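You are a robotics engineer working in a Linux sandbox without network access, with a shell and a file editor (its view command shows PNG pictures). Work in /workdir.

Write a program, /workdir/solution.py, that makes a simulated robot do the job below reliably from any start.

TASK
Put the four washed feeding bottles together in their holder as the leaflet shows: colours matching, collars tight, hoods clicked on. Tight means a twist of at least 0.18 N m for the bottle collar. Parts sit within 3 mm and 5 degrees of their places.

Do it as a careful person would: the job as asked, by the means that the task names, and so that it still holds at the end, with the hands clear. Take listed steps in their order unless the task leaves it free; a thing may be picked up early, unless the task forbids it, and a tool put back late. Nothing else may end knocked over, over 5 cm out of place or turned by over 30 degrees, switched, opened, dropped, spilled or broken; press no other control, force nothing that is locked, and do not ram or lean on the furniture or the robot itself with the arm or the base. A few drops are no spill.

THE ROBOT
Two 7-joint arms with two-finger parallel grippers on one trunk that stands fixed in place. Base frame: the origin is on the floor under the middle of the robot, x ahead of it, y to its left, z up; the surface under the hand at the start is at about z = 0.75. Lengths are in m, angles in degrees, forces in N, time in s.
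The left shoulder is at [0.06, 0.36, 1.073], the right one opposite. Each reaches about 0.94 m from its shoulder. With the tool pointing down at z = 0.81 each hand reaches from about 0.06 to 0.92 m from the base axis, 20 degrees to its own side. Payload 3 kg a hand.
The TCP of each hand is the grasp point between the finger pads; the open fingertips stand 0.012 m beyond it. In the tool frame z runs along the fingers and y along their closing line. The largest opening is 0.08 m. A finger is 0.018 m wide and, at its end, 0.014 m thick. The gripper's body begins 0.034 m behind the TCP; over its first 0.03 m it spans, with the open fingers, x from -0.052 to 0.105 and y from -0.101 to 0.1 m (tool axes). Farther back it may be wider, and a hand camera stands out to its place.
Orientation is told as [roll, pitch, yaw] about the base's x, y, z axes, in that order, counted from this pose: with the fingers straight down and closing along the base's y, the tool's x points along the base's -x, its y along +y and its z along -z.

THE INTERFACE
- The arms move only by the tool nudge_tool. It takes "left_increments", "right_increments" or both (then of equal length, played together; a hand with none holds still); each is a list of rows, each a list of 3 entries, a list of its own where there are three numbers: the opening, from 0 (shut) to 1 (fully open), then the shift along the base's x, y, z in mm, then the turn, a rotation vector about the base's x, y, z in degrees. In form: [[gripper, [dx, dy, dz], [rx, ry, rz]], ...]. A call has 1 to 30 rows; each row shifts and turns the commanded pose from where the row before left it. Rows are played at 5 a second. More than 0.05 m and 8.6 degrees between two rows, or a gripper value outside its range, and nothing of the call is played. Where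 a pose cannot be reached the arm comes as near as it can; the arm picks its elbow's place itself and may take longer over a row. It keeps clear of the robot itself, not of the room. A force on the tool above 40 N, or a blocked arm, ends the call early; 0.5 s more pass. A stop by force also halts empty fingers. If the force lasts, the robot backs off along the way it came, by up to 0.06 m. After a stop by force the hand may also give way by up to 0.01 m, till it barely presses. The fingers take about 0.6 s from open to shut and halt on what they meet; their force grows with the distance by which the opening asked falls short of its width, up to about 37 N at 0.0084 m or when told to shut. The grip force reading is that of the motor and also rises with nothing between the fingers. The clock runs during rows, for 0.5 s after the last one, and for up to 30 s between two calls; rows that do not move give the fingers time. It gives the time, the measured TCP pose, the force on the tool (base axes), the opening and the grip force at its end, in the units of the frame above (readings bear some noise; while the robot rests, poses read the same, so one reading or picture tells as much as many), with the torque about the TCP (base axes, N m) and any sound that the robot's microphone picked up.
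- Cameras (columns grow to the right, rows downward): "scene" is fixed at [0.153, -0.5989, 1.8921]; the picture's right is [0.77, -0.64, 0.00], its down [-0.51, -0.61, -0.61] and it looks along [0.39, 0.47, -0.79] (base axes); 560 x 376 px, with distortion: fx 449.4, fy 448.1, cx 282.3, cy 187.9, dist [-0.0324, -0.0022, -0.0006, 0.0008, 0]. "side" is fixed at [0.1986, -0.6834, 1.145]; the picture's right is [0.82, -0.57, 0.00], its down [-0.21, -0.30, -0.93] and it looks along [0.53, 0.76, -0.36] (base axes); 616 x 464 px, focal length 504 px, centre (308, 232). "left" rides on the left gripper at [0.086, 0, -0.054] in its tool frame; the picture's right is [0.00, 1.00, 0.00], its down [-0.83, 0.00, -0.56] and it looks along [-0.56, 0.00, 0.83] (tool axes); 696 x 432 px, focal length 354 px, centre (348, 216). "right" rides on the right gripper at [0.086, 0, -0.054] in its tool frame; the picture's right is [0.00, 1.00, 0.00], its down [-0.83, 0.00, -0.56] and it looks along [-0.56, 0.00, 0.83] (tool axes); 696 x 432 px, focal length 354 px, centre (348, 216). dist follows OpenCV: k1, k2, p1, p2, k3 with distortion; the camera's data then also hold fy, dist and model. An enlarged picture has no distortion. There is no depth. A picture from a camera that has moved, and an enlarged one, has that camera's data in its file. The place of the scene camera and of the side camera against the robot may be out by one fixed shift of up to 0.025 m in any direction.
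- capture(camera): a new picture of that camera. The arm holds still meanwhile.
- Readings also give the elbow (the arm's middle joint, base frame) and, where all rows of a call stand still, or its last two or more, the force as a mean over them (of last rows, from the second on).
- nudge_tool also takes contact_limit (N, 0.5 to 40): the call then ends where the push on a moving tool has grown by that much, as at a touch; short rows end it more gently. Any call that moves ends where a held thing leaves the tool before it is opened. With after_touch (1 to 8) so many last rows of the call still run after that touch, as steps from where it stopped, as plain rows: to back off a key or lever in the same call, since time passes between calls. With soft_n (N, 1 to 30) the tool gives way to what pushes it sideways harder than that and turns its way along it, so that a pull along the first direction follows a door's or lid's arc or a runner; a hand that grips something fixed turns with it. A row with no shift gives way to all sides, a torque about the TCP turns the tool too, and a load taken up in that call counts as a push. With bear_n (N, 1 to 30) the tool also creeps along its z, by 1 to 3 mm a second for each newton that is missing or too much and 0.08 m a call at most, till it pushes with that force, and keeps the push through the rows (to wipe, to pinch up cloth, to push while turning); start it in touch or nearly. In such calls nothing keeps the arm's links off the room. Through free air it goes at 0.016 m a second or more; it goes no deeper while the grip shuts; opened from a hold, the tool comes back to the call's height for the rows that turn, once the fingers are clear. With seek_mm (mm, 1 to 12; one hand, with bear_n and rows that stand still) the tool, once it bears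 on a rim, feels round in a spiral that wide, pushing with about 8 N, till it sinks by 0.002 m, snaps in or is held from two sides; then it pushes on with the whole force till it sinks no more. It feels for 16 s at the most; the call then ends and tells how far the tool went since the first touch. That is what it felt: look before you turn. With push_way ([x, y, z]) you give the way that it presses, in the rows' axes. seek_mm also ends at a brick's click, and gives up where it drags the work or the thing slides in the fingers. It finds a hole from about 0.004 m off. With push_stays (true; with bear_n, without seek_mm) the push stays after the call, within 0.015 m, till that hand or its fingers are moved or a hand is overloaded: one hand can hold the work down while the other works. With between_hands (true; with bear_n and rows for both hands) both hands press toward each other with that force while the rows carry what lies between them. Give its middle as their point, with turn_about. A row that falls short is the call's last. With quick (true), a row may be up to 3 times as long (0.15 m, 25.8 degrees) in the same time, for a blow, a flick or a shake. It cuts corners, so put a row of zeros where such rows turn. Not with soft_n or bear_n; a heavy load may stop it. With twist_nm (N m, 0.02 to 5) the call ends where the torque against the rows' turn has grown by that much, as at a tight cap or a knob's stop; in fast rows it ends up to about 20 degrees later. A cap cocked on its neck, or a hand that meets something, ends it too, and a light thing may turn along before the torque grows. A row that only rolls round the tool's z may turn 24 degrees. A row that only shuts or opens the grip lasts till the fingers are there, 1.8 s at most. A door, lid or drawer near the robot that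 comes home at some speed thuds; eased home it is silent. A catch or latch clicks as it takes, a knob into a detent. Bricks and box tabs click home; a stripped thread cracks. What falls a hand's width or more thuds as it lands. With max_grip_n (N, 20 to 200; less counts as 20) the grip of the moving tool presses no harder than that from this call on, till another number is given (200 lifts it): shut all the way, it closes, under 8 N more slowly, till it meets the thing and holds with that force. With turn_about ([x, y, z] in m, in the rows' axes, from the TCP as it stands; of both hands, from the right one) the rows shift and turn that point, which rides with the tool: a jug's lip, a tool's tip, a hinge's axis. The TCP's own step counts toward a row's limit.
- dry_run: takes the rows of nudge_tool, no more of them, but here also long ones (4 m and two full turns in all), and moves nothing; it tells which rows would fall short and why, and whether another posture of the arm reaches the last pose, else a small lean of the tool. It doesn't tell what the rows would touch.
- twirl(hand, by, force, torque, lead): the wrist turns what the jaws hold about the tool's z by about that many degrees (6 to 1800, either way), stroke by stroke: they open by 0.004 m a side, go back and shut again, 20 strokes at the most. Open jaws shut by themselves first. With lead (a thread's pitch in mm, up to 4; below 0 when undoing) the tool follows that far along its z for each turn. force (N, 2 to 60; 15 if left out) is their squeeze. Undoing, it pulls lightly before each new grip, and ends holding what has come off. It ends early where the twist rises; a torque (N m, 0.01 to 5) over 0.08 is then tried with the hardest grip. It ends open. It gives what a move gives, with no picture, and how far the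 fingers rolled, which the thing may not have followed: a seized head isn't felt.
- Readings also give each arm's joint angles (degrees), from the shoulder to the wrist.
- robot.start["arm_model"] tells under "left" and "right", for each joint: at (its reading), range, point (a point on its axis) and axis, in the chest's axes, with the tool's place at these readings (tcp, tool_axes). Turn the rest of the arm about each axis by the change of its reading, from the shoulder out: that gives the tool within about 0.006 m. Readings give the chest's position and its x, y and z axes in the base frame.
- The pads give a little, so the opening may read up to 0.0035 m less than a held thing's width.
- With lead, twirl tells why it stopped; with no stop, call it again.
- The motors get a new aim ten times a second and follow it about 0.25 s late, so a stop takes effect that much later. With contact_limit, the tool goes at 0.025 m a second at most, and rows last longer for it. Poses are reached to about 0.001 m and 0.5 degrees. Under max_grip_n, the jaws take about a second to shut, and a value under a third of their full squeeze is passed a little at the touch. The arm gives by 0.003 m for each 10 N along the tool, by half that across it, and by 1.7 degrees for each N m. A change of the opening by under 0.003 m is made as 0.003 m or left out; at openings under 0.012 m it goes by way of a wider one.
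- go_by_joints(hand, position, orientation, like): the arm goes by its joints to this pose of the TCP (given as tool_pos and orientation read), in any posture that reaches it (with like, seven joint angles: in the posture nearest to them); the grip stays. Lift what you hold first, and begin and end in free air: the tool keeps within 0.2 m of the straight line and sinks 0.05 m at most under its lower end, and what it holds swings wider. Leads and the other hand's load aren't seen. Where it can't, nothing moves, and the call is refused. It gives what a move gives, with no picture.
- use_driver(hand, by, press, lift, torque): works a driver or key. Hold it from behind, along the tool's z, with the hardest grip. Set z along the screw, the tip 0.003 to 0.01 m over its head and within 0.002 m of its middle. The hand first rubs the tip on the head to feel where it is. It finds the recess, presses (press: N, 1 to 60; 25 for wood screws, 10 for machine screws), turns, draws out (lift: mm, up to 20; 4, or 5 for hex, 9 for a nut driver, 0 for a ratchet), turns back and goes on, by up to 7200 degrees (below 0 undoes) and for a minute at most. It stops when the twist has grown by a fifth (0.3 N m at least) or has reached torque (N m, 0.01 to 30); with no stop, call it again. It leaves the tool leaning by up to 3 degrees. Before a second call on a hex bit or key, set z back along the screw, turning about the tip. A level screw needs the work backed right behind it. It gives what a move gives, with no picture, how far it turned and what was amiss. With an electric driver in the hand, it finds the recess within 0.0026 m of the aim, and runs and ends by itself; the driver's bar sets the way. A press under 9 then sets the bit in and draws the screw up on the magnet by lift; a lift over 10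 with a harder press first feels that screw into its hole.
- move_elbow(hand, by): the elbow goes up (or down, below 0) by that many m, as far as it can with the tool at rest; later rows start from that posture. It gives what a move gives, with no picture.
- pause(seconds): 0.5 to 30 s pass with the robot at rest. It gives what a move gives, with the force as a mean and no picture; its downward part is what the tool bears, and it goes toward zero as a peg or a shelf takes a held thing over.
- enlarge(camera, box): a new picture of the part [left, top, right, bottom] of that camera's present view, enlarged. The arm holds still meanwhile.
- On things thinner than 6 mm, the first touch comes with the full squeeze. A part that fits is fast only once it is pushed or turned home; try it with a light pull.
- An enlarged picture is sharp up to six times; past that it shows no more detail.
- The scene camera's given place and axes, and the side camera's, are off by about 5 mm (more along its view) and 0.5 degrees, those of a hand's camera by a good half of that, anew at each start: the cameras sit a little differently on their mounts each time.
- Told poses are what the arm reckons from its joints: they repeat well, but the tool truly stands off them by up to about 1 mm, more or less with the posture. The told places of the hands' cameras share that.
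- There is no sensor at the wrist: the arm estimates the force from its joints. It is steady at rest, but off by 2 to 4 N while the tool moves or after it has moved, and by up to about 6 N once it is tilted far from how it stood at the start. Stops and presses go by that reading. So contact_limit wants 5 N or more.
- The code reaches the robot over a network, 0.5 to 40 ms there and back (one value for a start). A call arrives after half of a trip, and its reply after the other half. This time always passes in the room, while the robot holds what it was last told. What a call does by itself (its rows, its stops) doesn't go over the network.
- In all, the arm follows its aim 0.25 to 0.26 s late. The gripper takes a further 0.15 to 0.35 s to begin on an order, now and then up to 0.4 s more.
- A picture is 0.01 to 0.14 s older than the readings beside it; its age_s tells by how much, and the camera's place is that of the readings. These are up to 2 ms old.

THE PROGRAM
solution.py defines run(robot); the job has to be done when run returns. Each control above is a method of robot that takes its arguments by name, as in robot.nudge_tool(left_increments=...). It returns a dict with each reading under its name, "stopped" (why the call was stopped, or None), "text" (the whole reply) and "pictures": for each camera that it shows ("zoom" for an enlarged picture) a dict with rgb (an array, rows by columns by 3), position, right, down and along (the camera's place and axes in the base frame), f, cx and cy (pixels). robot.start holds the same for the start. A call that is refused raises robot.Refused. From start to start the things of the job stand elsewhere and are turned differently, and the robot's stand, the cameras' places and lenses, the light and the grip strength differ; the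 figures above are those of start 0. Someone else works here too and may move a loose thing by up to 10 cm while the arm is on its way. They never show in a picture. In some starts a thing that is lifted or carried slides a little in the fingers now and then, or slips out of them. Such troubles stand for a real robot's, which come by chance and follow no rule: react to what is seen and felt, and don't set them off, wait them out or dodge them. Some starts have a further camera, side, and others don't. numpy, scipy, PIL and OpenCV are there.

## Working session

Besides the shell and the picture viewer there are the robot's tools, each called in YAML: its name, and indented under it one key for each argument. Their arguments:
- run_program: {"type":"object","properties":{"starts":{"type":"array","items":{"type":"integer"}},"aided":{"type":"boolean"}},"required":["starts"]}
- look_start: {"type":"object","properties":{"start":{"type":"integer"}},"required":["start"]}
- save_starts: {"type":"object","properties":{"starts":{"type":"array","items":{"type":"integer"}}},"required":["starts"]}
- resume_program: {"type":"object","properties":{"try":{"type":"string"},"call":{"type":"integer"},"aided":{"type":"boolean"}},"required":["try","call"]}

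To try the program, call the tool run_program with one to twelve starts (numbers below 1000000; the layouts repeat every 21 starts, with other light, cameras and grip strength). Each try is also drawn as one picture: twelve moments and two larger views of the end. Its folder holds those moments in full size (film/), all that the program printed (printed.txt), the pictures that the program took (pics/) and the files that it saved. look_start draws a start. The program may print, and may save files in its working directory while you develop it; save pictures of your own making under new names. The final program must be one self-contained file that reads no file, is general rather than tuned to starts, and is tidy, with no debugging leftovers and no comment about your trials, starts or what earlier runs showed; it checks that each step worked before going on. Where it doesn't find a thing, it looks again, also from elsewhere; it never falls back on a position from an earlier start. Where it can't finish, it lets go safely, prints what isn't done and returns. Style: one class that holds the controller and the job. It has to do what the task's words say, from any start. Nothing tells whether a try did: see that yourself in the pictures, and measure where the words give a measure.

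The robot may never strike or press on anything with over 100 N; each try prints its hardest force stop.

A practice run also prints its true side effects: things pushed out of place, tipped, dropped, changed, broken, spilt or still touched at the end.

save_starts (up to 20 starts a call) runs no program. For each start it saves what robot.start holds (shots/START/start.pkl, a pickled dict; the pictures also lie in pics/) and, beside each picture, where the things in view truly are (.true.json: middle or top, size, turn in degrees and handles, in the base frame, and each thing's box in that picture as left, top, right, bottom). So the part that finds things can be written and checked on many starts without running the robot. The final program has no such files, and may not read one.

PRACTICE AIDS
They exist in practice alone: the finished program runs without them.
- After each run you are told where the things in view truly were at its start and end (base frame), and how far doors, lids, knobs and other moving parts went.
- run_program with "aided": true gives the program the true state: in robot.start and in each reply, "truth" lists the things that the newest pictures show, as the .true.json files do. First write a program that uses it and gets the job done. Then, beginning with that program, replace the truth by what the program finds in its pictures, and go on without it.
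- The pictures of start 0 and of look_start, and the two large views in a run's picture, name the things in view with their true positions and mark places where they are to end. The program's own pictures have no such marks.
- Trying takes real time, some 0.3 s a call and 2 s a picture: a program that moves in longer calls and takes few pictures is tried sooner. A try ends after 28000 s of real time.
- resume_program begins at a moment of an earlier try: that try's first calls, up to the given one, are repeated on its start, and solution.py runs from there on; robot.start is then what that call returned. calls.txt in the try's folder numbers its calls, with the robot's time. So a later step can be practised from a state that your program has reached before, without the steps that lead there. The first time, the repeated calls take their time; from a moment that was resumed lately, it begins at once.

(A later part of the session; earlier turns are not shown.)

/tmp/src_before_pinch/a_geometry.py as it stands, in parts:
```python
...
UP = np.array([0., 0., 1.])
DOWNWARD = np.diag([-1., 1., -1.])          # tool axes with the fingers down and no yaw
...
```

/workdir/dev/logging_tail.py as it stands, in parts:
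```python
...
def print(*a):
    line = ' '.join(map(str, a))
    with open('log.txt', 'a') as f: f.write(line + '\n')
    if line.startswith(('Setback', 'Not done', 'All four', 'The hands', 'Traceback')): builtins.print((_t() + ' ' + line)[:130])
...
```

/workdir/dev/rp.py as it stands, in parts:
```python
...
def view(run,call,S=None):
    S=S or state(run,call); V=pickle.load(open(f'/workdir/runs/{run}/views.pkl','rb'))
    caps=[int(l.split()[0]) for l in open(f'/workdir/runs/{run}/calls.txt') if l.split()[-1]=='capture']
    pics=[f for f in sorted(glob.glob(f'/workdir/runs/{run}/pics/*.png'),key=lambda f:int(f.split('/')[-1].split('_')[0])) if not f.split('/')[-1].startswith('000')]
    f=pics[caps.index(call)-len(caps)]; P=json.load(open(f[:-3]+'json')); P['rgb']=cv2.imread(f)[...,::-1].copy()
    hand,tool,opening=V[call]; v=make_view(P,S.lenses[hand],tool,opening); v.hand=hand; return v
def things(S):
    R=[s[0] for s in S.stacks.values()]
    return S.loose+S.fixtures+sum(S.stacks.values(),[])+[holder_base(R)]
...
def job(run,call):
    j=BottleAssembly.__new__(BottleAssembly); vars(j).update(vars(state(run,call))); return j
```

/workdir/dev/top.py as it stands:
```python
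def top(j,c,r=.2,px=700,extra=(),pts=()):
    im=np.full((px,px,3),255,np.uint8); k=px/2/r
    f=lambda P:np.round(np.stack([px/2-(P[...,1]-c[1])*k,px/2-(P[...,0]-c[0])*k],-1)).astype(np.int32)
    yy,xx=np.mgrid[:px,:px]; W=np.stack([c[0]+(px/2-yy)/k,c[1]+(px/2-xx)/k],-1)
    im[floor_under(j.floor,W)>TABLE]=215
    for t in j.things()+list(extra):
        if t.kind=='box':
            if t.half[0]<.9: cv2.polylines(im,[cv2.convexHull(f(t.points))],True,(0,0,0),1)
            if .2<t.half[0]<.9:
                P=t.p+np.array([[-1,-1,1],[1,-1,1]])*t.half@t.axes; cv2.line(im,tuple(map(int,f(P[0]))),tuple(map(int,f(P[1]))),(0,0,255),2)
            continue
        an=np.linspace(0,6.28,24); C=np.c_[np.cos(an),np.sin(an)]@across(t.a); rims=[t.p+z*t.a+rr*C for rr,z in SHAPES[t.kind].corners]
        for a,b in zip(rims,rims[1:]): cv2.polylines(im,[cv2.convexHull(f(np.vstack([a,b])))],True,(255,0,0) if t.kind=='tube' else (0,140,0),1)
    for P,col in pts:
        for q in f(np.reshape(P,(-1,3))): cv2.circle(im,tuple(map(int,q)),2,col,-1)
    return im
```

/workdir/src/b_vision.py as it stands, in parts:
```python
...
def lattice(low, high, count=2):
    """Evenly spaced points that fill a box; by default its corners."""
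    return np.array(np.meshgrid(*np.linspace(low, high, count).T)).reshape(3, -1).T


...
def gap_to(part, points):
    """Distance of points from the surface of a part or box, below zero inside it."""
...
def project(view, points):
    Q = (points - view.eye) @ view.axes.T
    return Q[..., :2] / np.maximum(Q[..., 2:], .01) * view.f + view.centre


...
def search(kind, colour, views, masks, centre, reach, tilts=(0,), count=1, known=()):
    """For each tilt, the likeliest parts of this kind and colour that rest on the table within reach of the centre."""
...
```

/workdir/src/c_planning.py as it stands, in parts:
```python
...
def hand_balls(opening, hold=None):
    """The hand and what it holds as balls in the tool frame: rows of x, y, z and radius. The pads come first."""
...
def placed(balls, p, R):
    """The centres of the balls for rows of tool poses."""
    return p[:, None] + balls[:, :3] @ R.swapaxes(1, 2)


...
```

View /tmp/a.png

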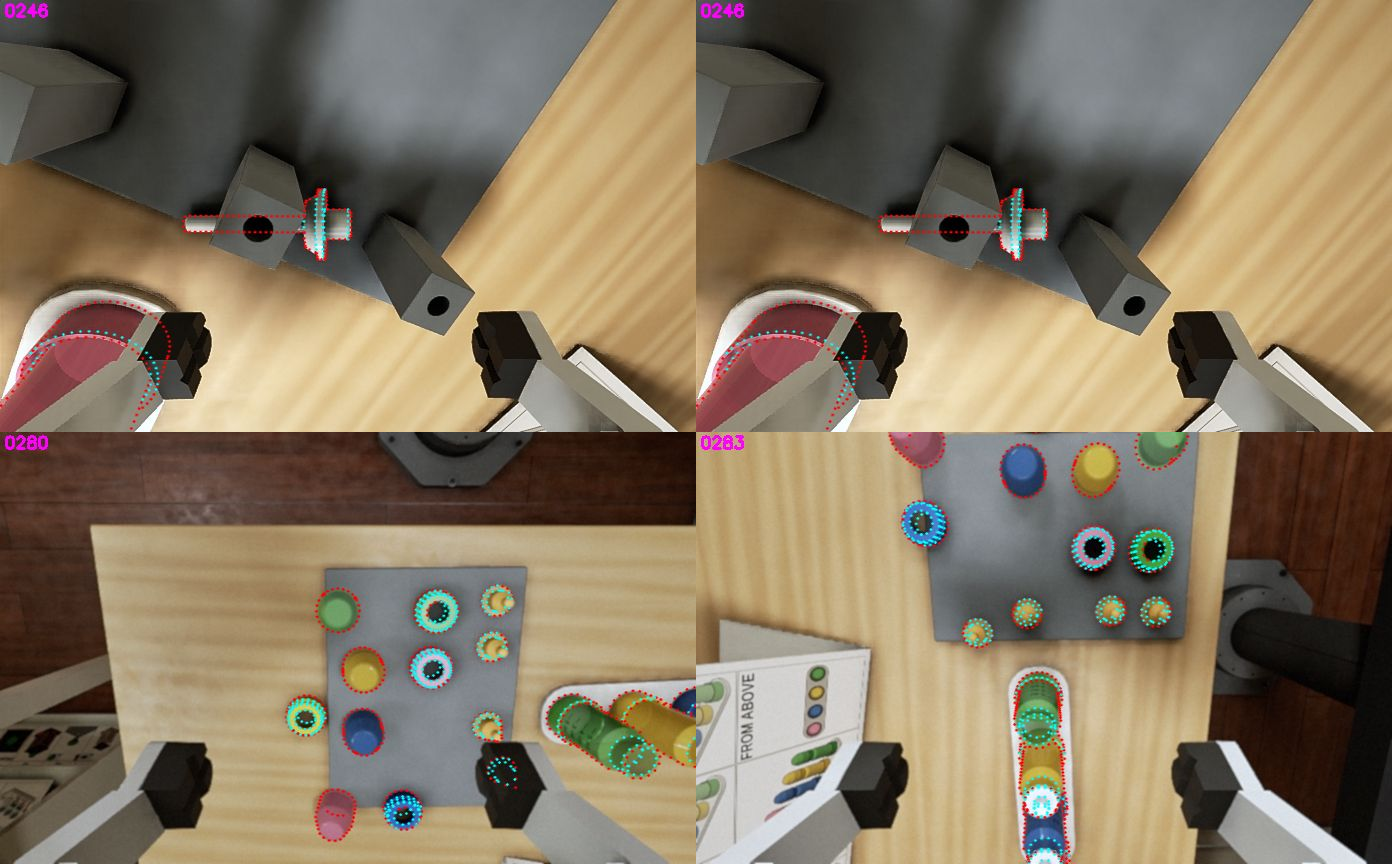

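```bash
cd /workdir && cat > dev/_t.py <<'EOF'
from rp import *
exec(open('/workdir/dev/top.py').read())
run='040_start348'
j=job(run,252)
print([(b.p.round(4),b.axes[0].round(3)) for b in j.blocks]); print(np.round(j.holes,4))
tube=[p for p in j.loose if p.kind=='tube'][0]
R=Rotation.from_euler('xyz',[12.4,11.9,-55.6],degrees=True).as_matrix()@DOWNWARD; p=np.array([.7043,.3158,.8414])
B=hand_balls(.022); C=placed(B,p[None],R[None])[0]
print([ (gap_to(b,C)-B[:,3]).min().round(4) for b in j.things() if (gap_to(b,C)-B[:,3]).min()<.03])
C2=placed(B,p[None]-.046*UP,R[None])[0]
print([ (b.kind,(gap_to(b,C2)-B[:,3]).min().round(4)) for b in j.things() if (gap_to(b,C2)-B[:,3]).min()<.03])
im=top(j,tube.p+[.03,.02,0],.14,700,pts=[(C[:36],(0,0,255)),(C[36:],(255,0,255))])
v=view(run,246); im2=v.rgb.copy()
for b in j.blocks:
    P=b.p+lattice(-b.half,b.half)@b.axes
    for q in project(v,P): cv2.circle(im2,tuple(map(int,q)),2,(255,0,0),-1)
for q in project(v,C[:36]): cv2.circle(im2,tuple(map(int,q)),1,(0,255,0),-1)
cv2.imwrite('/tmp/a.png',np.hstack([im,cv2.resize(im2,(1128,700))])[...,::-1])
EOF
./py dev/_t.py; grep -E "^(24[5-9]|25[0-2]) " runs/040_start348/trace.txt | cut -c1-260
```

```text
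[(array([0.7552, 0.3288, 0.792 ]), array([-1.   , -0.019,  0.   ])), (array([0.6752, 0.3273, 0.792 ]), array([-1.   , -0.019,  0.   ])), (array([0.5952, 0.3258, 0.792 ]), array([-1.   , -0.019,  0.   ])), (array([0.5153, 0.3243, 0.792 ]), array([-1.   , -0.019,  0.   ]))]
[[ 0.5952  0.3258]
 [ 0.5157  0.3243]
 [ 0.6747  0.3273]
 [ 0.7572  0.3288]
 [ 0.7558  0.3287]
 [ 0.5143  0.3242]
 [ 0.5953  0.3257]
 [ 0.6748  0.3272]
 [ 0.7078  0.3632]
 [ 0.5773  0.3347]
 [ 0.7558  0.3288]
 [ 0.5953  0.3258]
 [ 0.6748  0.3273]
 [ 0.5143  0.3243]
 [ 0.7048  0.3198]
 [ 0.7078  0.3633]
 [ 0.8053 -0.2967]
 [ 0.7558  0.3288]
 [ 0.5953  0.3258]
 [ 0.6748  0.3273]
 [ 0.5143  0.3243]
 [ 0.7048  0.3198]
 [ 0.7078  0.3633]
 [ 0.8053 -0.2967]]
[np.float64(0.0145), np.float64(0.0018), np.float64(0.0128), np.float64(0.013)]
[('tube', np.float64(-0.002)), ('box', np.float64(0.0078)), ('box', np.float64(0.0017)), ('ring', np.float64(0.0228)), ('bottle', np.float64(0.002)), ('tube', np.float64(0.004))]
245 nudge_tool 453.2 [0.7056, 0.3153, 0.8645] [11.9, 11.9, -55.7] [12.9, 32.3, -6.5, 105.7, -19.8, 42.8, -34.9] [0.294, 0.3161, 1.2959] [0.7, 2.1, -0.4] [-0.41, 0.02, -0.07] 0.0799 0.0
247 nudge_tool 454.9 [0.7048, 0.3158, 0.8654] [12.4, 11.9, -55.6] [13.2, 32.0, -6.8, 106.3, -20.3, 42.2, -34.3] [0.2928, 0.3161, 1.298] [1.0, 1.6, -0.9] [-0.1, 0.2, -0.09] 0.0224 0.1
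248 nudge_tool 456.7 [0.7043, 0.3158, 0.8414] [12.4, 11.9, -55.6] [13.1, 34.5, -6.9, 106.1, -20.7, 40.0, -33.5] [0.302, 0.314, 1.287] [0.8, 1.2, -0.3] [-0.31, 0.19, -0.03] 0.0224 0.0
249 nudge_tool 457.7 [0.7041, 0.3158, 0.8415] [12.4, 11.9, -55.6] [13.1, 34.5, -6.9, 106.1, -20.8, 39.9, -33.4] [0.302, 0.314, 1.287] [1.2, 1.2, -1.0] [-0.3, 0.07, -0.01] 0.0224 0.1
250 nudge_tool 458.8 [0.7042, 0.3158, 0.8415] [12.4, 11.9, -55.6] [13.1, 34.5, -6.9, 106.2, -20.8, 39.9, -33.4] [0.302, 0.314, 1.287] [1.3, 0.9, -0.8] [-0.29, 0.09, 0.0] 0.0224 0.0
251 nudge_tool 460.4 [0.7041, 0.3159, 0.9106] [12.4, 11.9, -55.6] [12.9, 27.3, -6.2, 106.2, -19.7, 46.7, -35.9] [0.2742, 0.3201, 1.316] [0.0, 0.3, -0.4] [-0.21, 0.0, -0.23] 0.0224 0.0
252 nudge_tool 462.5 [0.7041, 0.3159, 0.9106] [12.4, 11.9, -55.6] [12.9, 27.3, -6.2, 106.2, -19.7, 46.7, -35.9] [0.2742, 0.3201, 1.316] [0.0, 0.3, -0.3] [-0.2, 0.01, -0.22] 0.0799 0.1
```

View /tmp/a.png

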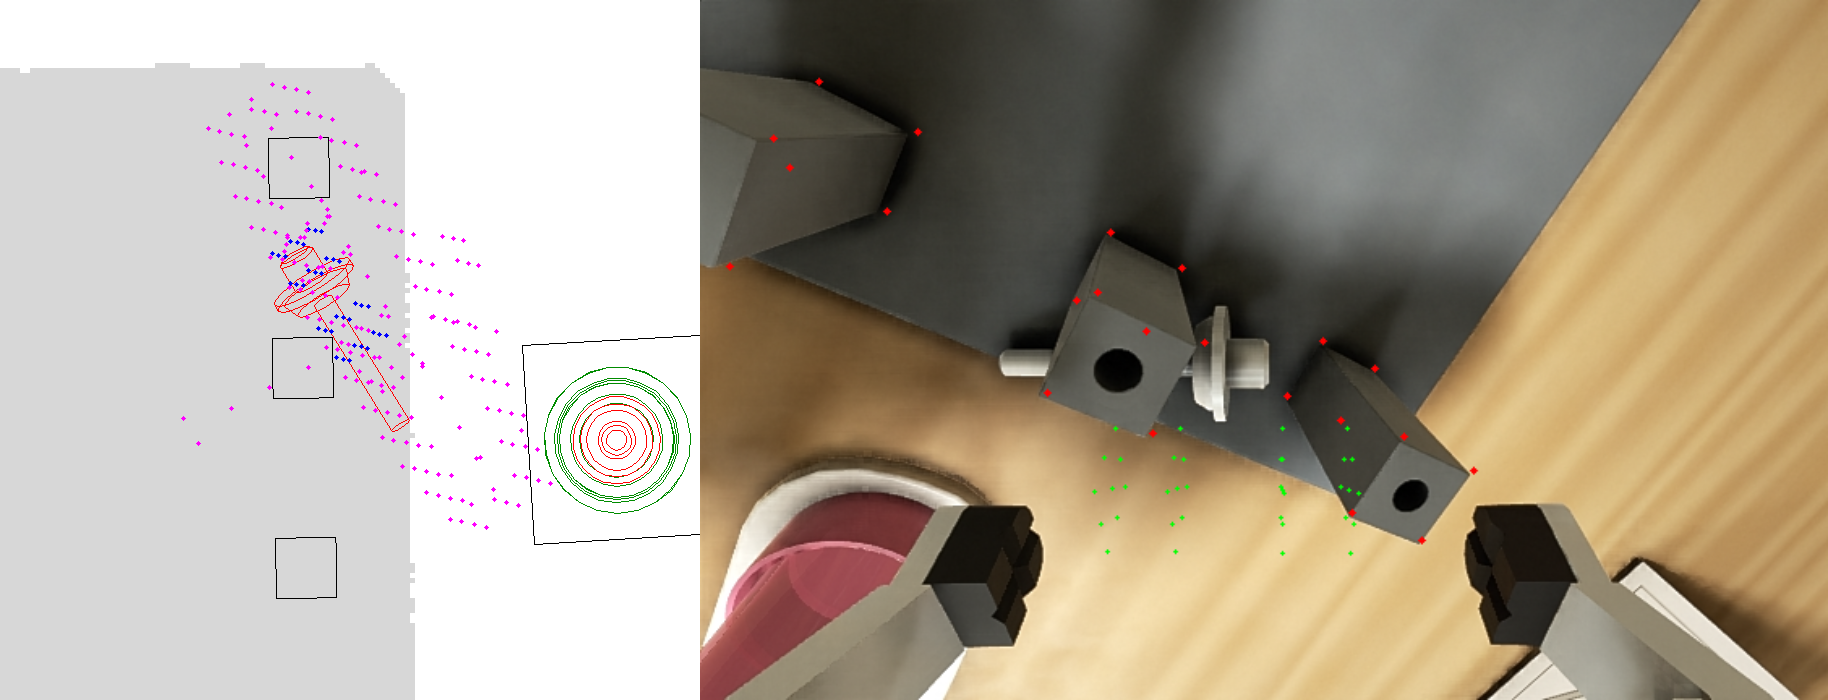

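```bash
cd /workdir && cat > dev/_t.py <<'EOF'
import glob,re,numpy as np
rows=[]
for f in sorted(glob.glob('/workdir/runs/0[34]*/log.txt')):
    if int(f.split('/')[-2][:3])<34: continue
    L=open(f).read().split('STEP ')
    for blk in L:
        if not blk.startswith('teat'): continue
        m=re.search(r'take (\w+) teat/amber \[.*?\] t(\d+) .*slant (-?\d+)',blk)
        if not m: continue
        held=re.findall(r'held d\[(.*?)\] da\[(.*?)\] q([\d.]+) w([\d.]+) f([\d.]+)(?:\s+ERR \[(.*?)\] tilt (\d+))?',blk)
        st=re.findall(r'stack .*ERR \[(.*?)\]',blk)
        seen=re.search(r'seen teat.*?ERR \[(.*?)\]',blk)
        out='SETBACK '+re.search(r'Setback: (.*)',blk).group(1) if 'Setback' in blk else ''
        if 'set down' in blk: out+=' relay'
        v=lambda s:np.array(s.split(),float)
        rel=''
        if held and held[-1][5] and st: rel=(v(held[-1][5])-v(st[max(len(st)-2,0)])).round(1); 
        downs=re.findall(r'down \[(.*?)\].*tilt (\d+)',blk)
        rows.append((int(m.group(3)),f.split('/')[-2][4:].replace('start',''),m.group(1)[0],'t'+m.group(2),'d',held[0][0] if held else '', 'da',held[0][1] if held else '','w',held[-1][3] if held else '','rel',rel,'tilt',held[-1][6] if held else '', 'last',downs[-1] if downs else '',out))
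rows.sort(key=lambda r:r[0])
from collections import Counter
print(Counter((r[0],r[3]!='t0' and int(r[3][1:])>30,r[-1][:30]) for r in rows))
for r in rows:
    if r[0]!=0 or 'SET' in r[-1]: print(*r)
EOF
./py dev/_t.py | cut -c1-220; grep -n "def shows" -A16 src/b_vision.py;  grep -n "def search_perched" -A22 src/b_vision.py; grep -n "def squared" -A48 src/b_vision.py
```

```text
Counter({(0, False, ''): 72, (-15, False, ''): 19, (15, False, ''): 11, (30, False, ''): 4, (0, False, 'SETBACK the amber teat is not '): 3, (0, False, 'SETBACK the teat is not in the'): 3, (-30, False, ''): 2, (-15, Fal
-75 275 l t111 d 0.6 0.3 0.2 da -0.1  0.   0.3 w 0.0214 rel [-0.9  1.3 -1.3] tilt 0 last (' 0.3  0.  -0.7', '75') SETBACK the teat does not sit right on the pink place
-30 282 r t25 d  0.1 -0.  -0.2 da -0.   0.9  0.  w 0.022 rel [ 0.   0.3 -0.2] tilt 0 last ('-0.5 -0.2 -0.5', '31') 
-30 345 r t25 d -0.3  0.1 -0.7 da -0.1  0.8  0.  w 0.0208 rel [ 1.7  0.9 -0.6] tilt 1 last ('-0.  -0.2  0.5', '31') 
-15 273 l t23 d  0.9  0.6 -0.6 da -0.1  0.3  0.  w 0.0207 rel [-0.2  0.9 -0.4] tilt 0 last ('-0.5 -0.3 -0.1', '16') 
-15 273 r t1 d  0.3 -0.3  1.5 da  0.2  2.  -0.  w 0.0218 rel [ 0.8 -0.3 -0.3] tilt 1 last (' 0.4 -0.  -0.4', '17') 
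-15 275 r t0 d  1.  -0.4 -0.3 da  0.1  1.9 -0.  w 0.0212 rel [-0.2 -1.1  1. ] tilt 2 last (' 0.5 -0.2  0.1', '17') 
-15 275 l t20 d  da  w  rel  tilt  last ('-0.  -0.   0.1', '11') SETBACK the teat is not in the left hand
-15 275 l t0 d -0.8  0.6  0.9 da -0.6  1.3  0.2 w 0.0221 rel [ 1.  -0.9  0.4] tilt 1 last ('-0.6 -0.4 -0.3', '16') 
-15 278 l t1 d -2.  -0.6 -0.7 da  0.2 -3.9 -0.1 w 0.0213 rel [0.8 0.8 1.5] tilt 4 last ('-0.3 -0.5 -0.3', '9') 
-15 295 r t2 d  1.  -0.1 -0.9 da  0.1  2.8 -0.  w 0.022 rel [ 0.4 -0.9  1. ] tilt 2 last ('0.7 0.2 8.5', '17') 
-15 297 r t2 d  0.3 -0.2  0.5 da -0.1  0.9  0.  w 0.0224 rel [ 0.   0.9 -0.5] tilt 1 last ('-0.7  0.2 -0.2', '16') 
-15 298 r t0 d  da  w  rel  tilt  last ('-0.4  0.6  0.4', '16') SETBACK the teat is not in the right hand
-15 298 r t1 d  0.6 -0.  -0.9 da  0.6  1.8 -0.2 w 0.0218 rel [-0.4 -2.6  1.3] tilt 2 last (' 0.1  0.4 -0.1', '17') 
-15 300 r t0 d  2.2  0.  -1.  da -0.1  2.9  0.  w 0.0223 rel [ 1.7 -0.3  1.4] tilt 3 last ('-0.6  0.1  0.3', '18') 
-15 329 r t0 d  1.4 -0.1 -0.7 da  0.1  2.1 -0.  w 0.0218 rel  tilt 2 last (' 0.3 -0.1  0.4', '17') SETBACK the right hand was stopped in row 2 (right hand): the held thing left the tool; the commanded pose is now the mea
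-15 331 r t1 d 0.8 0.1 0.2 da -0.3  2.3  0.1 w 0.0223 rel [-0.5 -0.1 -0.1] tilt 2 last ('-0.2 -0.3 -0.5', '16') 
-15 331 r t1 d  0.9 -0.2 -0.4 da  0.7  3.  -0.2 w 0.0221 rel [-0.5 -0.3  0.2] tilt 2 last (' 0.5 -0.3 -0.7', '18') 
-15 332 r t0 d  0.1 -0.2  0.2 da -0.   0.9  0.  w 0.0223 rel [-0.2  0.3 -0.4] tilt 1 last (' 0.5 -0.3 -0.2', '16') 
-15 333 r t2 d  0.1 -0.3  1.2 da -0.3  1.7  0.1 w 0.0218 rel [-0.4 -1.   0.7] tilt 2 last ('0.3 0.2 0.1', '17') 
-15 333 l t1 d  0.9  0.2 -0.8 da -0.1  1.8  0.  w 0.0218 rel [-0.7  2.4  1.5] tilt 2 last ('-0.1  0.2  0.5', '18') 
-15 334 r t1 d  0.3 -0.2  0.3 da  0.2  2.3 -0.  w 0.0215 rel [0.  0.  0.6] tilt 2 last ('-0.7  0.3 -0.1', '17') 
-15 336 l t23 d  1.1 -0.4 -0.9 da -0.1  1.5  0.  w 0.0224 rel [ 1.2 -0.9  0.6] tilt 0 last ('0.4 0.1 0.1', '19') 
-15 336 r t2 d -0.   0.1 -0.8 da  0.2  0.4 -0.1 w 0.0218 rel [1.1 0.2 0.2] tilt 1 last (' 0.1  0.7 -0.3', '16') 
-15 340 r t1 d  1.4  0.1 -0.5 da  0.1  2.2 -0.  w 0.0224 rel [ 0.1 -0.8  0.1] tilt 2 last ('-0.4 -0.1 -0.2', '18') 
-15 341 l t1 d  0.2 -0.8  0.6 da  0.1  2.5 -0.  w 0.0223 rel [ 0.1  0.6 -0.3] tilt 1 last ('0.4 0.5 0.5', '18') 
-15 342 r t1 d  2.7 -0.2 -1.7 da -0.   2.9  0.  w 0.0218 rel [ 2.6 -0.1  0.6] tilt 3 last ('1.  0.5 8.7', '18') SETBACK the teat does not sit right on the yellow place
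-15 356 r t0 d  1.5  0.1 -0.5 da -0.3  3.5  0.1 w 0.022 rel [-0.9 -0.4  0.8] tilt 2 last (' 1.3 -0.6  7.6', '18') SETBACK the teat does not sit right on the yellow place
0 275 l t0 d  da  w  rel  tilt  last  SETBACK the amber teat is not where it was
0 282 r t1 d  da  w  rel  tilt  last ('-1.  -0.1 -0.1', '0') SETBACK the teat is not in the right hand
0 326 r t1 d  da  w  rel  tilt  last ('0.2 0.  0.1', '0') SETBACK the teat is not in the right hand
0 326 r t0 d  da  w  rel  tilt  last (' 0.1 -0.2  0.3', '0') SETBACK the teat is not in the right hand
0 334 r t0 d  da  w  rel  tilt  last  SETBACK the amber teat is not where it was
0 341 r t1 d  da  w  rel  tilt  last  SETBACK the amber teat is not where it was
15 288 l t0 d  1.2  0.5 -0.  da -0.2  5.6 -0.  w 0.022 rel [-0.3  0.   0.8] tilt 6 last ('-0.1 -0.1 -0.2', '10') 
15 298 r t1 d -0.2  0.3  0.1 da -0.3  0.6 -0.1 w 0.0208 rel [ 0.1 -0.2  0.6] tilt 0 last ('-0.1  0.   0. ', '14') 
15 298 r t1 d  0.2  0.  -1.4 da 0.6 0.3 0.2 w 0.0198 rel [-0.2  0.3  1.1] tilt 0 last (' 0.8  0.2 -0.3', '15') 
15 300 r t1 d -0.8  0.   1.1 da 0.4 0.6 0.1 w 0.0223 rel [ 0.4 -0.5  0.7] tilt 1 last (' 0.7  0.4 -0.4', '13') 
15 302 r t2 d  0.2 -0.3 -1.  da 0.6 0.1 0.1 w 0.0225 rel [-0.9  0.2  0.3] tilt 0 last ('-0.3 -0.3  0.2', '14') 
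15 295 l t25 d  0.9 -0.7  0.1 da 0.6 4.3 0.2 w 0.024 rel [ 0.5 -0.3  1.3] tilt 4 last ('-0.   0.  -0.3', '11') 
15 340 r t2 d  0.7  0.2 -0.7 da 0.  0.7 0.  w 0.022 rel [0.3 0.2 0.6] tilt 1 last (' 0.3 -0.2  0.1', '14') 
15 340 r t0 d  0.7  0.2 -0.1 da -0.   1.6 -0.  w 0.0224 rel [-0.5 -0.3  0.7] tilt 1 last (' 0.   0.2 -0.5', '12') 
15 344 r t1 d -0.3 -0.  -0.1 da  0.4 -0.   0.1 w 0.0227 rel [0.9 0.8 0.3] tilt 1 last ('-0.1  0.1 -0.8', '11') 
15 351 l t1 d 0.9 0.7 0.8 da -0.4  5.9 -0.1 w 0.0222 rel [-1.1  0.  -0.3] tilt 6 last (' 0.   0.3 -0.7', '9') 
15 356 l t20 d  da  w  rel  tilt  last (' 0.1  0.3 -0.2', '7') SETBACK the teat is not in the left hand
15 356 l t18 d  2.2 -0.6  0.1 da 0.2 6.  0.  w 0.0221 rel [0.3 0.4 1.6] tilt 4 last ('-0.2  0.3  0.2', '10') 
30 301 r t2 d -0.4 -0.2 -0.2 da -0.2 -2.4 -0.1 w 0.0221 rel [-0.2 -0.5  0.2] tilt 3 last ('-0.9  0.4  0. ', '30') 
30 326 r t26 d  da  w  rel  tilt  last ('-0.4 -0.6  0.2', '8') SETBACK the teat is not in the right hand
30 326 r t22 d 0.4 0.1 0.1 da  0.4 -2.2  0.2 w 0.022 rel [-0.1  1.1  2.1] tilt 1 last (' 0.9 -0.8  0.7', '33') 
30 333 r t2 d 1.  0.1 0.3 da  0.3 -2.1  0.2 w 0.0224 rel [1.  0.  1.4] tilt 1 last ('-0.1  0.3  0.9', '32') 
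30 349 r t1 d -0.   0.1 -1.2 da -0.3 -6.6 -0.2 w 0.0223 rel [0.9 0.3 1.5] tilt 6 last ('0.3 0.3 0.7', '33') 
505:def shows(part, views, around):
506-    """Whether the part's silhouette shows in the views at its supposed place. Most of a tube may be hidden."""
507-    masks = [unexplained(view, [thing for thing in around if thing is not part and
508-                                np.linalg.norm(view.eye - thing.p) < np.linalg.norm(view.eye - part.p)]) for view in views]
509-    return match(part.kind, part.colour, views, masks, middle(part)[None], part.a[None])[0] > (.2 if part.kind == 'tube' else .47)
510-
511-
512-def row_of_rings(found):
513-    """The feet of the four rings, from the parts found for each colour; None unless three of them agree."""
514-    best, most, anchors = None, 2, [(k, part.p[:2]) for k, parts in enumerate(found) for part in parts]
515-    for (i, first), (j, second) in permutations(anchors, 2):
516-        row = first + np.outer(np.arange(4) - i, unit((second - first) * (j - i))) * RING_PITCH
517-        count = sum(max(0, 1 - (np.linalg.norm(place - row[k]) / .02) ** 2) for k, place in anchors)
518-        if count > most:
519-            best, most = at_height(row, PLATE), count
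520-    return best
521-
338:def search_perched(kind, colour, views, masks, tops):
339-    """For each of these base points, the likeliest part of this kind and colour that rests there, straight or askew."""
340-    random, half, found = np.random.default_rng(0), SHAPES[kind].height / 2, []
341-    for top in tops:
342-        size = random.random((1500, 1)) * (np.arange(1500) > 0)[:, None]
343-        axes = unit(UP + size * random.normal(size=(1500, 3)) * [.4, .4, 0])
344-        middles = top + half * axes + size * random.normal([0, 0, .008], .007, (1500, 3))
345-        best = match(kind, colour, views, masks, middles, axes).argmax()
346-        found.append(climb(kind, colour, views, masks, middles[best], axes[best]))
347-    return found
348-
349-
350-def overlap(part, other):
351-    """Whether two parts would take up the same room."""
352-    axis = part.p + np.outer(np.linspace(.25, .75, 5), part.a * SHAPES[part.kind].height)
353-    return np.sum(gap_to(other, axis) < (0 if part.kind == 'tube' else .3 * SHAPES[part.kind].radius)) > 1
354-
355-
356-def edge_offsets(view, colour, pixels, normals, silhouette, spread):
357-    """How far along the normals the picture's nearest edges lie (pixels), and how sure each is."""
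358-    s = np.arange(-int(3 * spread + 3), int(3 * spread + 3) + 1.)
359-    line = pixels[:, None] + normals[:, None] * s[:, None]
360-    aside = 1.5 * normals[:, None, ::-1] * [-1, 1]
481:def squared(grip, p, a):
482-    """A part's base point and axis in the tool frame, once the pads have closed on it."""
483-    on, a = p + grip.stretch.mean() * a, unit(a * ([0, 1, 0] if abs(a[1]) > .75 else [1, 0, 1]))
484-    return on * [1, 0, 1] - grip.stretch.mean() * a, a
485-
486-
487-def fit_held(hold, view):
488-    """The part between the pads as the view shows it. It may have slid or swung there, but not across the pads.
489-    A tube swings easily, and in the hand's shadow its colour tells nothing."""
490-    (p, R), (base, a), tube, trials = view.tool, squared(hold.grip, hold.p, hold.a), hold.kind == 'tube', []
491-    starts = product([0], (0, 4, 8), np.linspace(-.44, .44, 9)) if tube else product([3], (0, 4, 9), (0, -.13, .13))
492-    for reach, slide, swing in [(0, 0, 0), *starts]:
493-        swung = R @ turn([0, swing, 0])
494-        part = make_part(hold.kind, None if tube else hold.colour, p + swung @ (base - slide * MM * R[2] * [1, 0, 1]), swung @ a)
495-        if hold.grip.ask:
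496-            part.squash = np.eye(3) - max(1 - view.opening / hold.grip.width, 0) * np.outer(R[:, 1], R[:, 1])
497-        fit([[part]], [view], (), reach * MM, (1.5, .4, 1.5, 1, 3, 1) if tube else (3, .4, 3, 1, 6, 1), (p, R))
498-        moved = np.linalg.norm(middle(part) - p - R @ middle(hold))
499-        trials.append((part.quality - (moved / .3 if tube else moved / .1), part))
500-    if tube:
501-        trials[1:] = [(score - .15, part) for score, part in trials[1:] if part.quality > .4]
502-    return max(trials, key=lambda trial: trial[0])[1]
503-
504-
505-def shows(part, views, around):
506-    """Whether the part's silhouette shows in the views at its supposed place. Most of a tube may be hidden."""
507-    masks = [unexplained(view, [thing for thing in around if thing is not part and
508-                                np.linalg.norm(view.eye - thing.p) < np.linalg.norm(view.eye - part.p)]) for view in views]
509-    return match(part.kind, part.colour, views, masks, middle(part)[None], part.a[None])[0] > (.2 if part.kind == 'tube' else .47)
510-
511-
512-def row_of_rings(found):
513-    """The feet of the four rings, from the parts found for each colour; None unless three of them agree."""
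514-    best, most, anchors = None, 2, [(k, part.p[:2]) for k, parts in enumerate(found) for part in parts]
515-    for (i, first), (j, second) in permutations(anchors, 2):
516-        row = first + np.outer(np.arange(4) - i, unit((second - first) * (j - i))) * RING_PITCH
517-        count = sum(max(0, 1 - (np.linalg.norm(place - row[k]) / .02) ** 2) for k, place in anchors)
518-        if count > most:
519-            best, most = at_height(row, PLATE), count
520-    return best
521-
522-
523-def balance(views):
524-    """Colour gains that make the whitest things in these views neutral."""
525-    pixels = np.vstack([view.rgb[::4, ::4].reshape(-1, 3) for view in views]).astype(float)
526-    pixels = pixels[pixels.max(1) < 250]
527-    white = np.median(pixels[pixels.min(1) >= np.percentile(pixels.min(1), 97)], 0)
528-    return white.mean() / white
529-
```

```bash
cd /workdir && show(){ awk -v a=$2 -v b=$3 '{ if (match($0,/^\[[0-9]+/)) n=substr($0,2,RLENGTH-1)+0; if (n>=a && n<=b) print }' runs/040_start$1/log.txt | grep -v "posture" | cut -c1-215; echo; }; show 345 215 232; show 345 262 326; show 345 362 440; show 341 195 209;  show 341 340 379; show 336 735 790
```

```text
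[216 t385]    down [ 0.2 -0.2  1.5] F [-0.8, 1.5, 0.9] tilt 0
[221 t390]    stack pink [728.9  76.1 760. ] d[-0.1  0.   0. ] off-ring [-0.2 -0.1] q [0.34, 0.43]  ERR [-2.1  0.1  0. ] tilt 0
[221 t390]    seated tube/white [728.7  75.9 806.6] t0 q0.52 off [-0.2 -0.1  0.6]  ERR [-1.2  1.   0.6] tilt 0
[221 t390] STEP tube wall 887 cpu 113
[221 t390]  take left tube/white [722.  251.9 761.6] t77 q0.62 slant 90 w0.009000000000000001 MAKESHIFT [0. 1. 0.] low 0.06
[228 t428]    stop stopped in row 4 (left hand): the force on the tool changed by as much as was asked None [0.7617, 0.2099, 0.8396] F [-1.4, 0.5, 0.3] w 0.0225
[229 t429]    stop stopped in row 2 (left hand): the force on the tool changed by as much as was asked None [0.7616, 0.21, 0.8396] F [-0.8, 1.6, 0.9] w 0.0227
[229 t429]    down [-0.5  0.2 15.1] F [-0.8, 1.6, 0.9] tilt 17
[232 t433]    seen tube/white [721.4 252.3 761.8] t77 q0.58 moved [-0.3  0.6  0. ]  ERR [-2.   1.6  0.7] tilt 78 tool [12.8, -11.4, -142.4] w 0.0798 0.0
[232 t433] FAILED
Setback: the left hand missed the white tube

[270 t489] SURVEY [ 0.7288 -0.0403  0.76  ] 4 blocks; wanted [] cpu 31 [array([-0.1, -1.3, -2.7]), array([-1.7,  0.1, -2.8])]
   weak: []
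[270 t489] STEP tube wall 1389 cpu 244
[270 t489]  take left tube/white [883.6 224.  753.9] t79 q0.52 slant -95 w0.008 MAKESHIFT [-0.97 -0.21  0.09] low 0.038
[281 t536]    down [0.6 0.8 0.4] F [-0.8, 2.2, 1.1] tilt 23
[282 t538]    seen tube/white [883.1 223.1 753.7] t78 q0.47 moved [-0.6 -0.8  0.3]  ERR [ 2.1  5.  -0.7] tilt 80 tool [12.4, -19.9, -47.5] w 0.0065 42.5
[285 t540]    held d[-0.4 -1.3  0.2] da[-0.1 -0.8 -0.9] q0.35 w0.0065 f43.1  ERR [-1.1  0.8 -0.8] tilt 80
[285 t540]  set down tube/white [586.2  84.  753.9] t78 q0.00
[290 t548]    held d[-0.5 -0.5 -6.5] da[ 0.1  5.9 -0.4] q0.47 w0.0065 f43.2  ERR [1.7 1.5 1.3] tilt 84
[297 t555]    held d[-0.2  0.5 -0.3] da[0.1 0.5 0.4] q0.53 w0.0065 f43.3  ERR [1.9 1.4 1.1] tilt 78
[299 t558]    down [-0.3 -0.1  1. ] F [0.1, 0.2, -0.4] tilt 23
[302 t563] STEP tube wall 1756 cpu 345
[302 t563]  take right tube/white [586.2  84.  753.9] t78 q0.00 slant 60 w0.015
[313 t593]    down [-0.4 -0.2 -0.6] F [0.2, -1.3, 1.2] tilt 19
[316 t598]    seen tube/white [588.   83.4 754. ] t78 q0.67 moved [ 1.9 -1.1 -0. ]  ERR [-0.3 -0.4  0.4] tilt 79 tool [-4.0, -18.1, 23.4] w 0.0135 42.8
[319 t601]    held d[-0.1  0.3 -0.1] da[-0.  -0.3 -0.1] q0.66 w0.0135 f42.8  ERR [-0.2 -0.   0.6] tilt 78
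[326 t610]    held d[ 0.7 -0.4  0.9] da[0.  0.9 0.1] q0.73 w0.0135 f43.3  ERR [ 0.   0.  -0.3] tilt 1
[326 t610] FAILED
Setback: the holder is not where it was
[326 t610]  set down tube/white [588.  -42.2 753.9] t78 q0.00

[371 t684] SURVEY [ 0.7289 -0.0402  0.76  ] 4 blocks; wanted [] cpu 27 [array([-0.1, -1.1, -2.6]), array([-1.9,  0.1, -2.8])]
   weak: []
[371 t684] STEP tube wall 1995 cpu 393
[371 t684]  take right tube/white [587.1 -40.5 755.3] t79 q0.55 slant 60 w0.015
[382 t736]    down [ 0.3 -0.1 -0.1] F [0.8, -0.5, -0.2] tilt 19
[385 t740]    seen tube/white [590.1 -40.2 755.1] t79 q0.56 moved [ 3.   0.5 -0.2]  ERR [-0.2 -0.4  0.2] tilt 80 tool [-4.0, -18.7, 14.2] w 0.0135 43.2
[388 t743]    held d[-0.1  0.1 -0.2] da[ 0.  -0.9  0. ] q0.64 w0.0135 f42.8  ERR [-0.7  0.1  0.5] tilt 80
[395 t752]    held d[ 0.6 -0.   0.5] da[-0.   0.7 -0. ] q0.51 w0.0135 f42.7  ERR [-0.6  0.5  1. ] tilt 1
[395 t752]    stack green [ 728.1 -158.5  760. ] d[ 0.7 -0.5 -0. ] off-ring [-0.7 -0.4] q [0.0, 0.0]  ERR [ 0.1  0.5 -0. ] tilt 0
[398 t761]    down [0.3 0.  1. ] F [-4.5, 0.6, 0.5] tilt 60
[403 t766]    stack green [ 728.7 -158.4  760. ] d[ 0.6  0.  -0. ] off-ring [-0.4 -0.3] q [0.0, 0.3]  ERR [ 0.7  0.6 -0. ] tilt 0
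[403 t766]    seated tube/white [ 728.  -158.3  806.8] t0 q0.19 off [-0.6  0.1  0.8]  ERR [0.2 0.5 0.8] tilt 0
[403 t766] FAILED
Setback: the tube does not sit right on the green place
[439 t816] SURVEY [ 0.7284 -0.0403  0.76  ] 4 blocks; wanted [] cpu 30 [array([-0.2, -1.1, -2.9]), array([-1.6, -0.1, -2.9])]
   weak: []
[439 t816] STEP tube wall 2255 cpu 436
[439 t816]  take left tube/white [721.5 252.2 761.9] t77 q0.62 slant 90 w0.009000000000000001 MAKESHIFT [ 0. -1. -0.] low 0.06

[205 t388]    stop stopped in row 6 (left hand): the force on the tool changed by as much as was asked None [0.6745, 0.3441, 0.8223] F [0.1, 1.2, 0.7] w 0.0274
[206 t390]    stop stopped in row 2 (left hand): the force on the tool changed by as much as was asked None [0.6745, 0.3443, 0.8222] F [-0.2, 0.8, 0.6] w 0.0274
[206 t390]    down [-0.6  0.7  7. ] F [-0.2, 0.8, 0.6] tilt 31
[209 t394]    seen tube/white [743.  300.  753.7] t71 q0.67 moved [-1.3  0.6 -0.1]  ERR [-2.2  0.1  0. ] tilt 71 tool [-30.4, -6.8, -15.6] w 0.0799 0.0
[209 t394] FAILED
Setback: the left hand missed the white tube

[341 t660]    down [-0.2  0.4 -0.6] F [0.5, 1.9, 0.8] tilt 19
[344 t665]    seen tube/white [534.5  77.5 753.9] t78 q0.58 moved [ 3.2  3.4 -0.1]  ERR [-1.1 -1.4  0.3] tilt 79 tool [-4.6, -18.1, 18.0] w 0.013 32.6
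[347 t667]    held d[-0.2  0.2  0.1] da[-0.  -0.3 -0.1] q0.54 w0.013 f32.4  ERR [-0.9  0.3  0.1] tilt 79
[354 t676]    held d[-0.3  0.  -0.1] da[0. 0. 0.] q0.72 w0.013 f32.1  ERR [-0.4  0.6  0.4] tilt 0
[354 t676]    stack green [619.4 -44.4 760. ] d[1.1 0.9 0. ] off-ring [-0.1 -0.2] q [0.0, 0.0]  ERR [ 1.4 -0.4 -0. ] tilt 0
[357 t684]    down [0.6 0.1 0.8] F [2.0, 1.0, 0.2] tilt 60
[362 t690]    stack green [618.6 -43.6 760. ] d[-0.8  0.7 -0. ] off-ring [-0.6  0.1] q [0.0, 0.51]  ERR [ 0.6  0.4 -0. ] tilt 0
[362 t690]    seated tube/white [619.3 -44.4 807. ] t1 q0.47 off [ 0.7 -0.8  1. ]  ERR [ 0.2 -0.   1. ] tilt 0
[362 t690] STEP tube wall 1765 cpu 259
[362 t690]  take left tube/white [610.8 352.5 762.4] t78 q0.64 slant 104 w0.008 MAKESHIFT [0.97 0.   0.24] low 0.0
[375 t741]    down [-0.1  0.1 -0.2] F [-1.3, 2.1, 0.6] tilt 26
[376 t743]    seen tube/white [611.2 352.8 762.4] t78 q0.74 moved [ 0.5  0.2 -0.1]  ERR [ 0.1 -1.3  0.7] tilt 78 tool [0.2, 25.8, 85.6] w 0.0062 32.5
[379 t745]    held d[-0.1  0.2  0.4] da[ 0.  -0.1 -0. ] q0.79 w0.0062 f31.6  ERR [-0.  -1.4  0.3] tilt 79
[379 t745]  set down tube/white [433.9  43.1 753.9] t78 q0.00
[379 t745] FAILED
Setback: the left hand has no room at the white tube
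[379 t745]  set down tube/white [462.9 -10.5 753.9] t78 q0.00

[736 t1321]    down [0.1 0.2 0.9] F [1.1, -2.8, -2.1] tilt 46
[737 t1322]    seen collar/blue [ 942.7 -267.3  749.3] t1 q0.48 moved [-0.6  0.3 -0. ]  ERR [-0.4 -0.4 -0.7] tilt 0 tool [-0.7, 45.9, 164.8] w 0.0486 27.3
[740 t1325]    held d[0.1 0.2 1.1] da[-0.1  2.4 -0.1] q0.53 w0.0483 f27.0  ERR [ 0.1 -0.8 -1.3] tilt 1
[747 t1334]    held d[-0.1 -0.  -0.6] da[ 0.1 -0.7  0.1] q0.50 w0.0483 f26.5  ERR [-0.4 -0.5 -1.1] tilt 3
[747 t1334]    stack blue [667.4 162.2 760. ] d[ 0.5 -0.9 -0. ] off-ring [-0.3 -0.7] q [0.35, 0.06, 0.0, 0.0]  ERR [ 0.4 -1.7  0. ] tilt 0
[747 t1334] FAILED
Setback: the teat does not show on the blue bottle
[747 t1334]  set down collar/blue [469.3 135.2 750. ] t0 q0.00
[754 t1343]    held d[-0.9  0.4 -0.8] da[-0.1 -4.2 -0.1] q0.51 w0.0483 f27.2  ERR [-0.5 -0.7 -0.7] tilt 2
[756 t1346]    down [ 0.7  0.5 -0.4] F [-1.1, -3.7, 0.1] tilt 48
```

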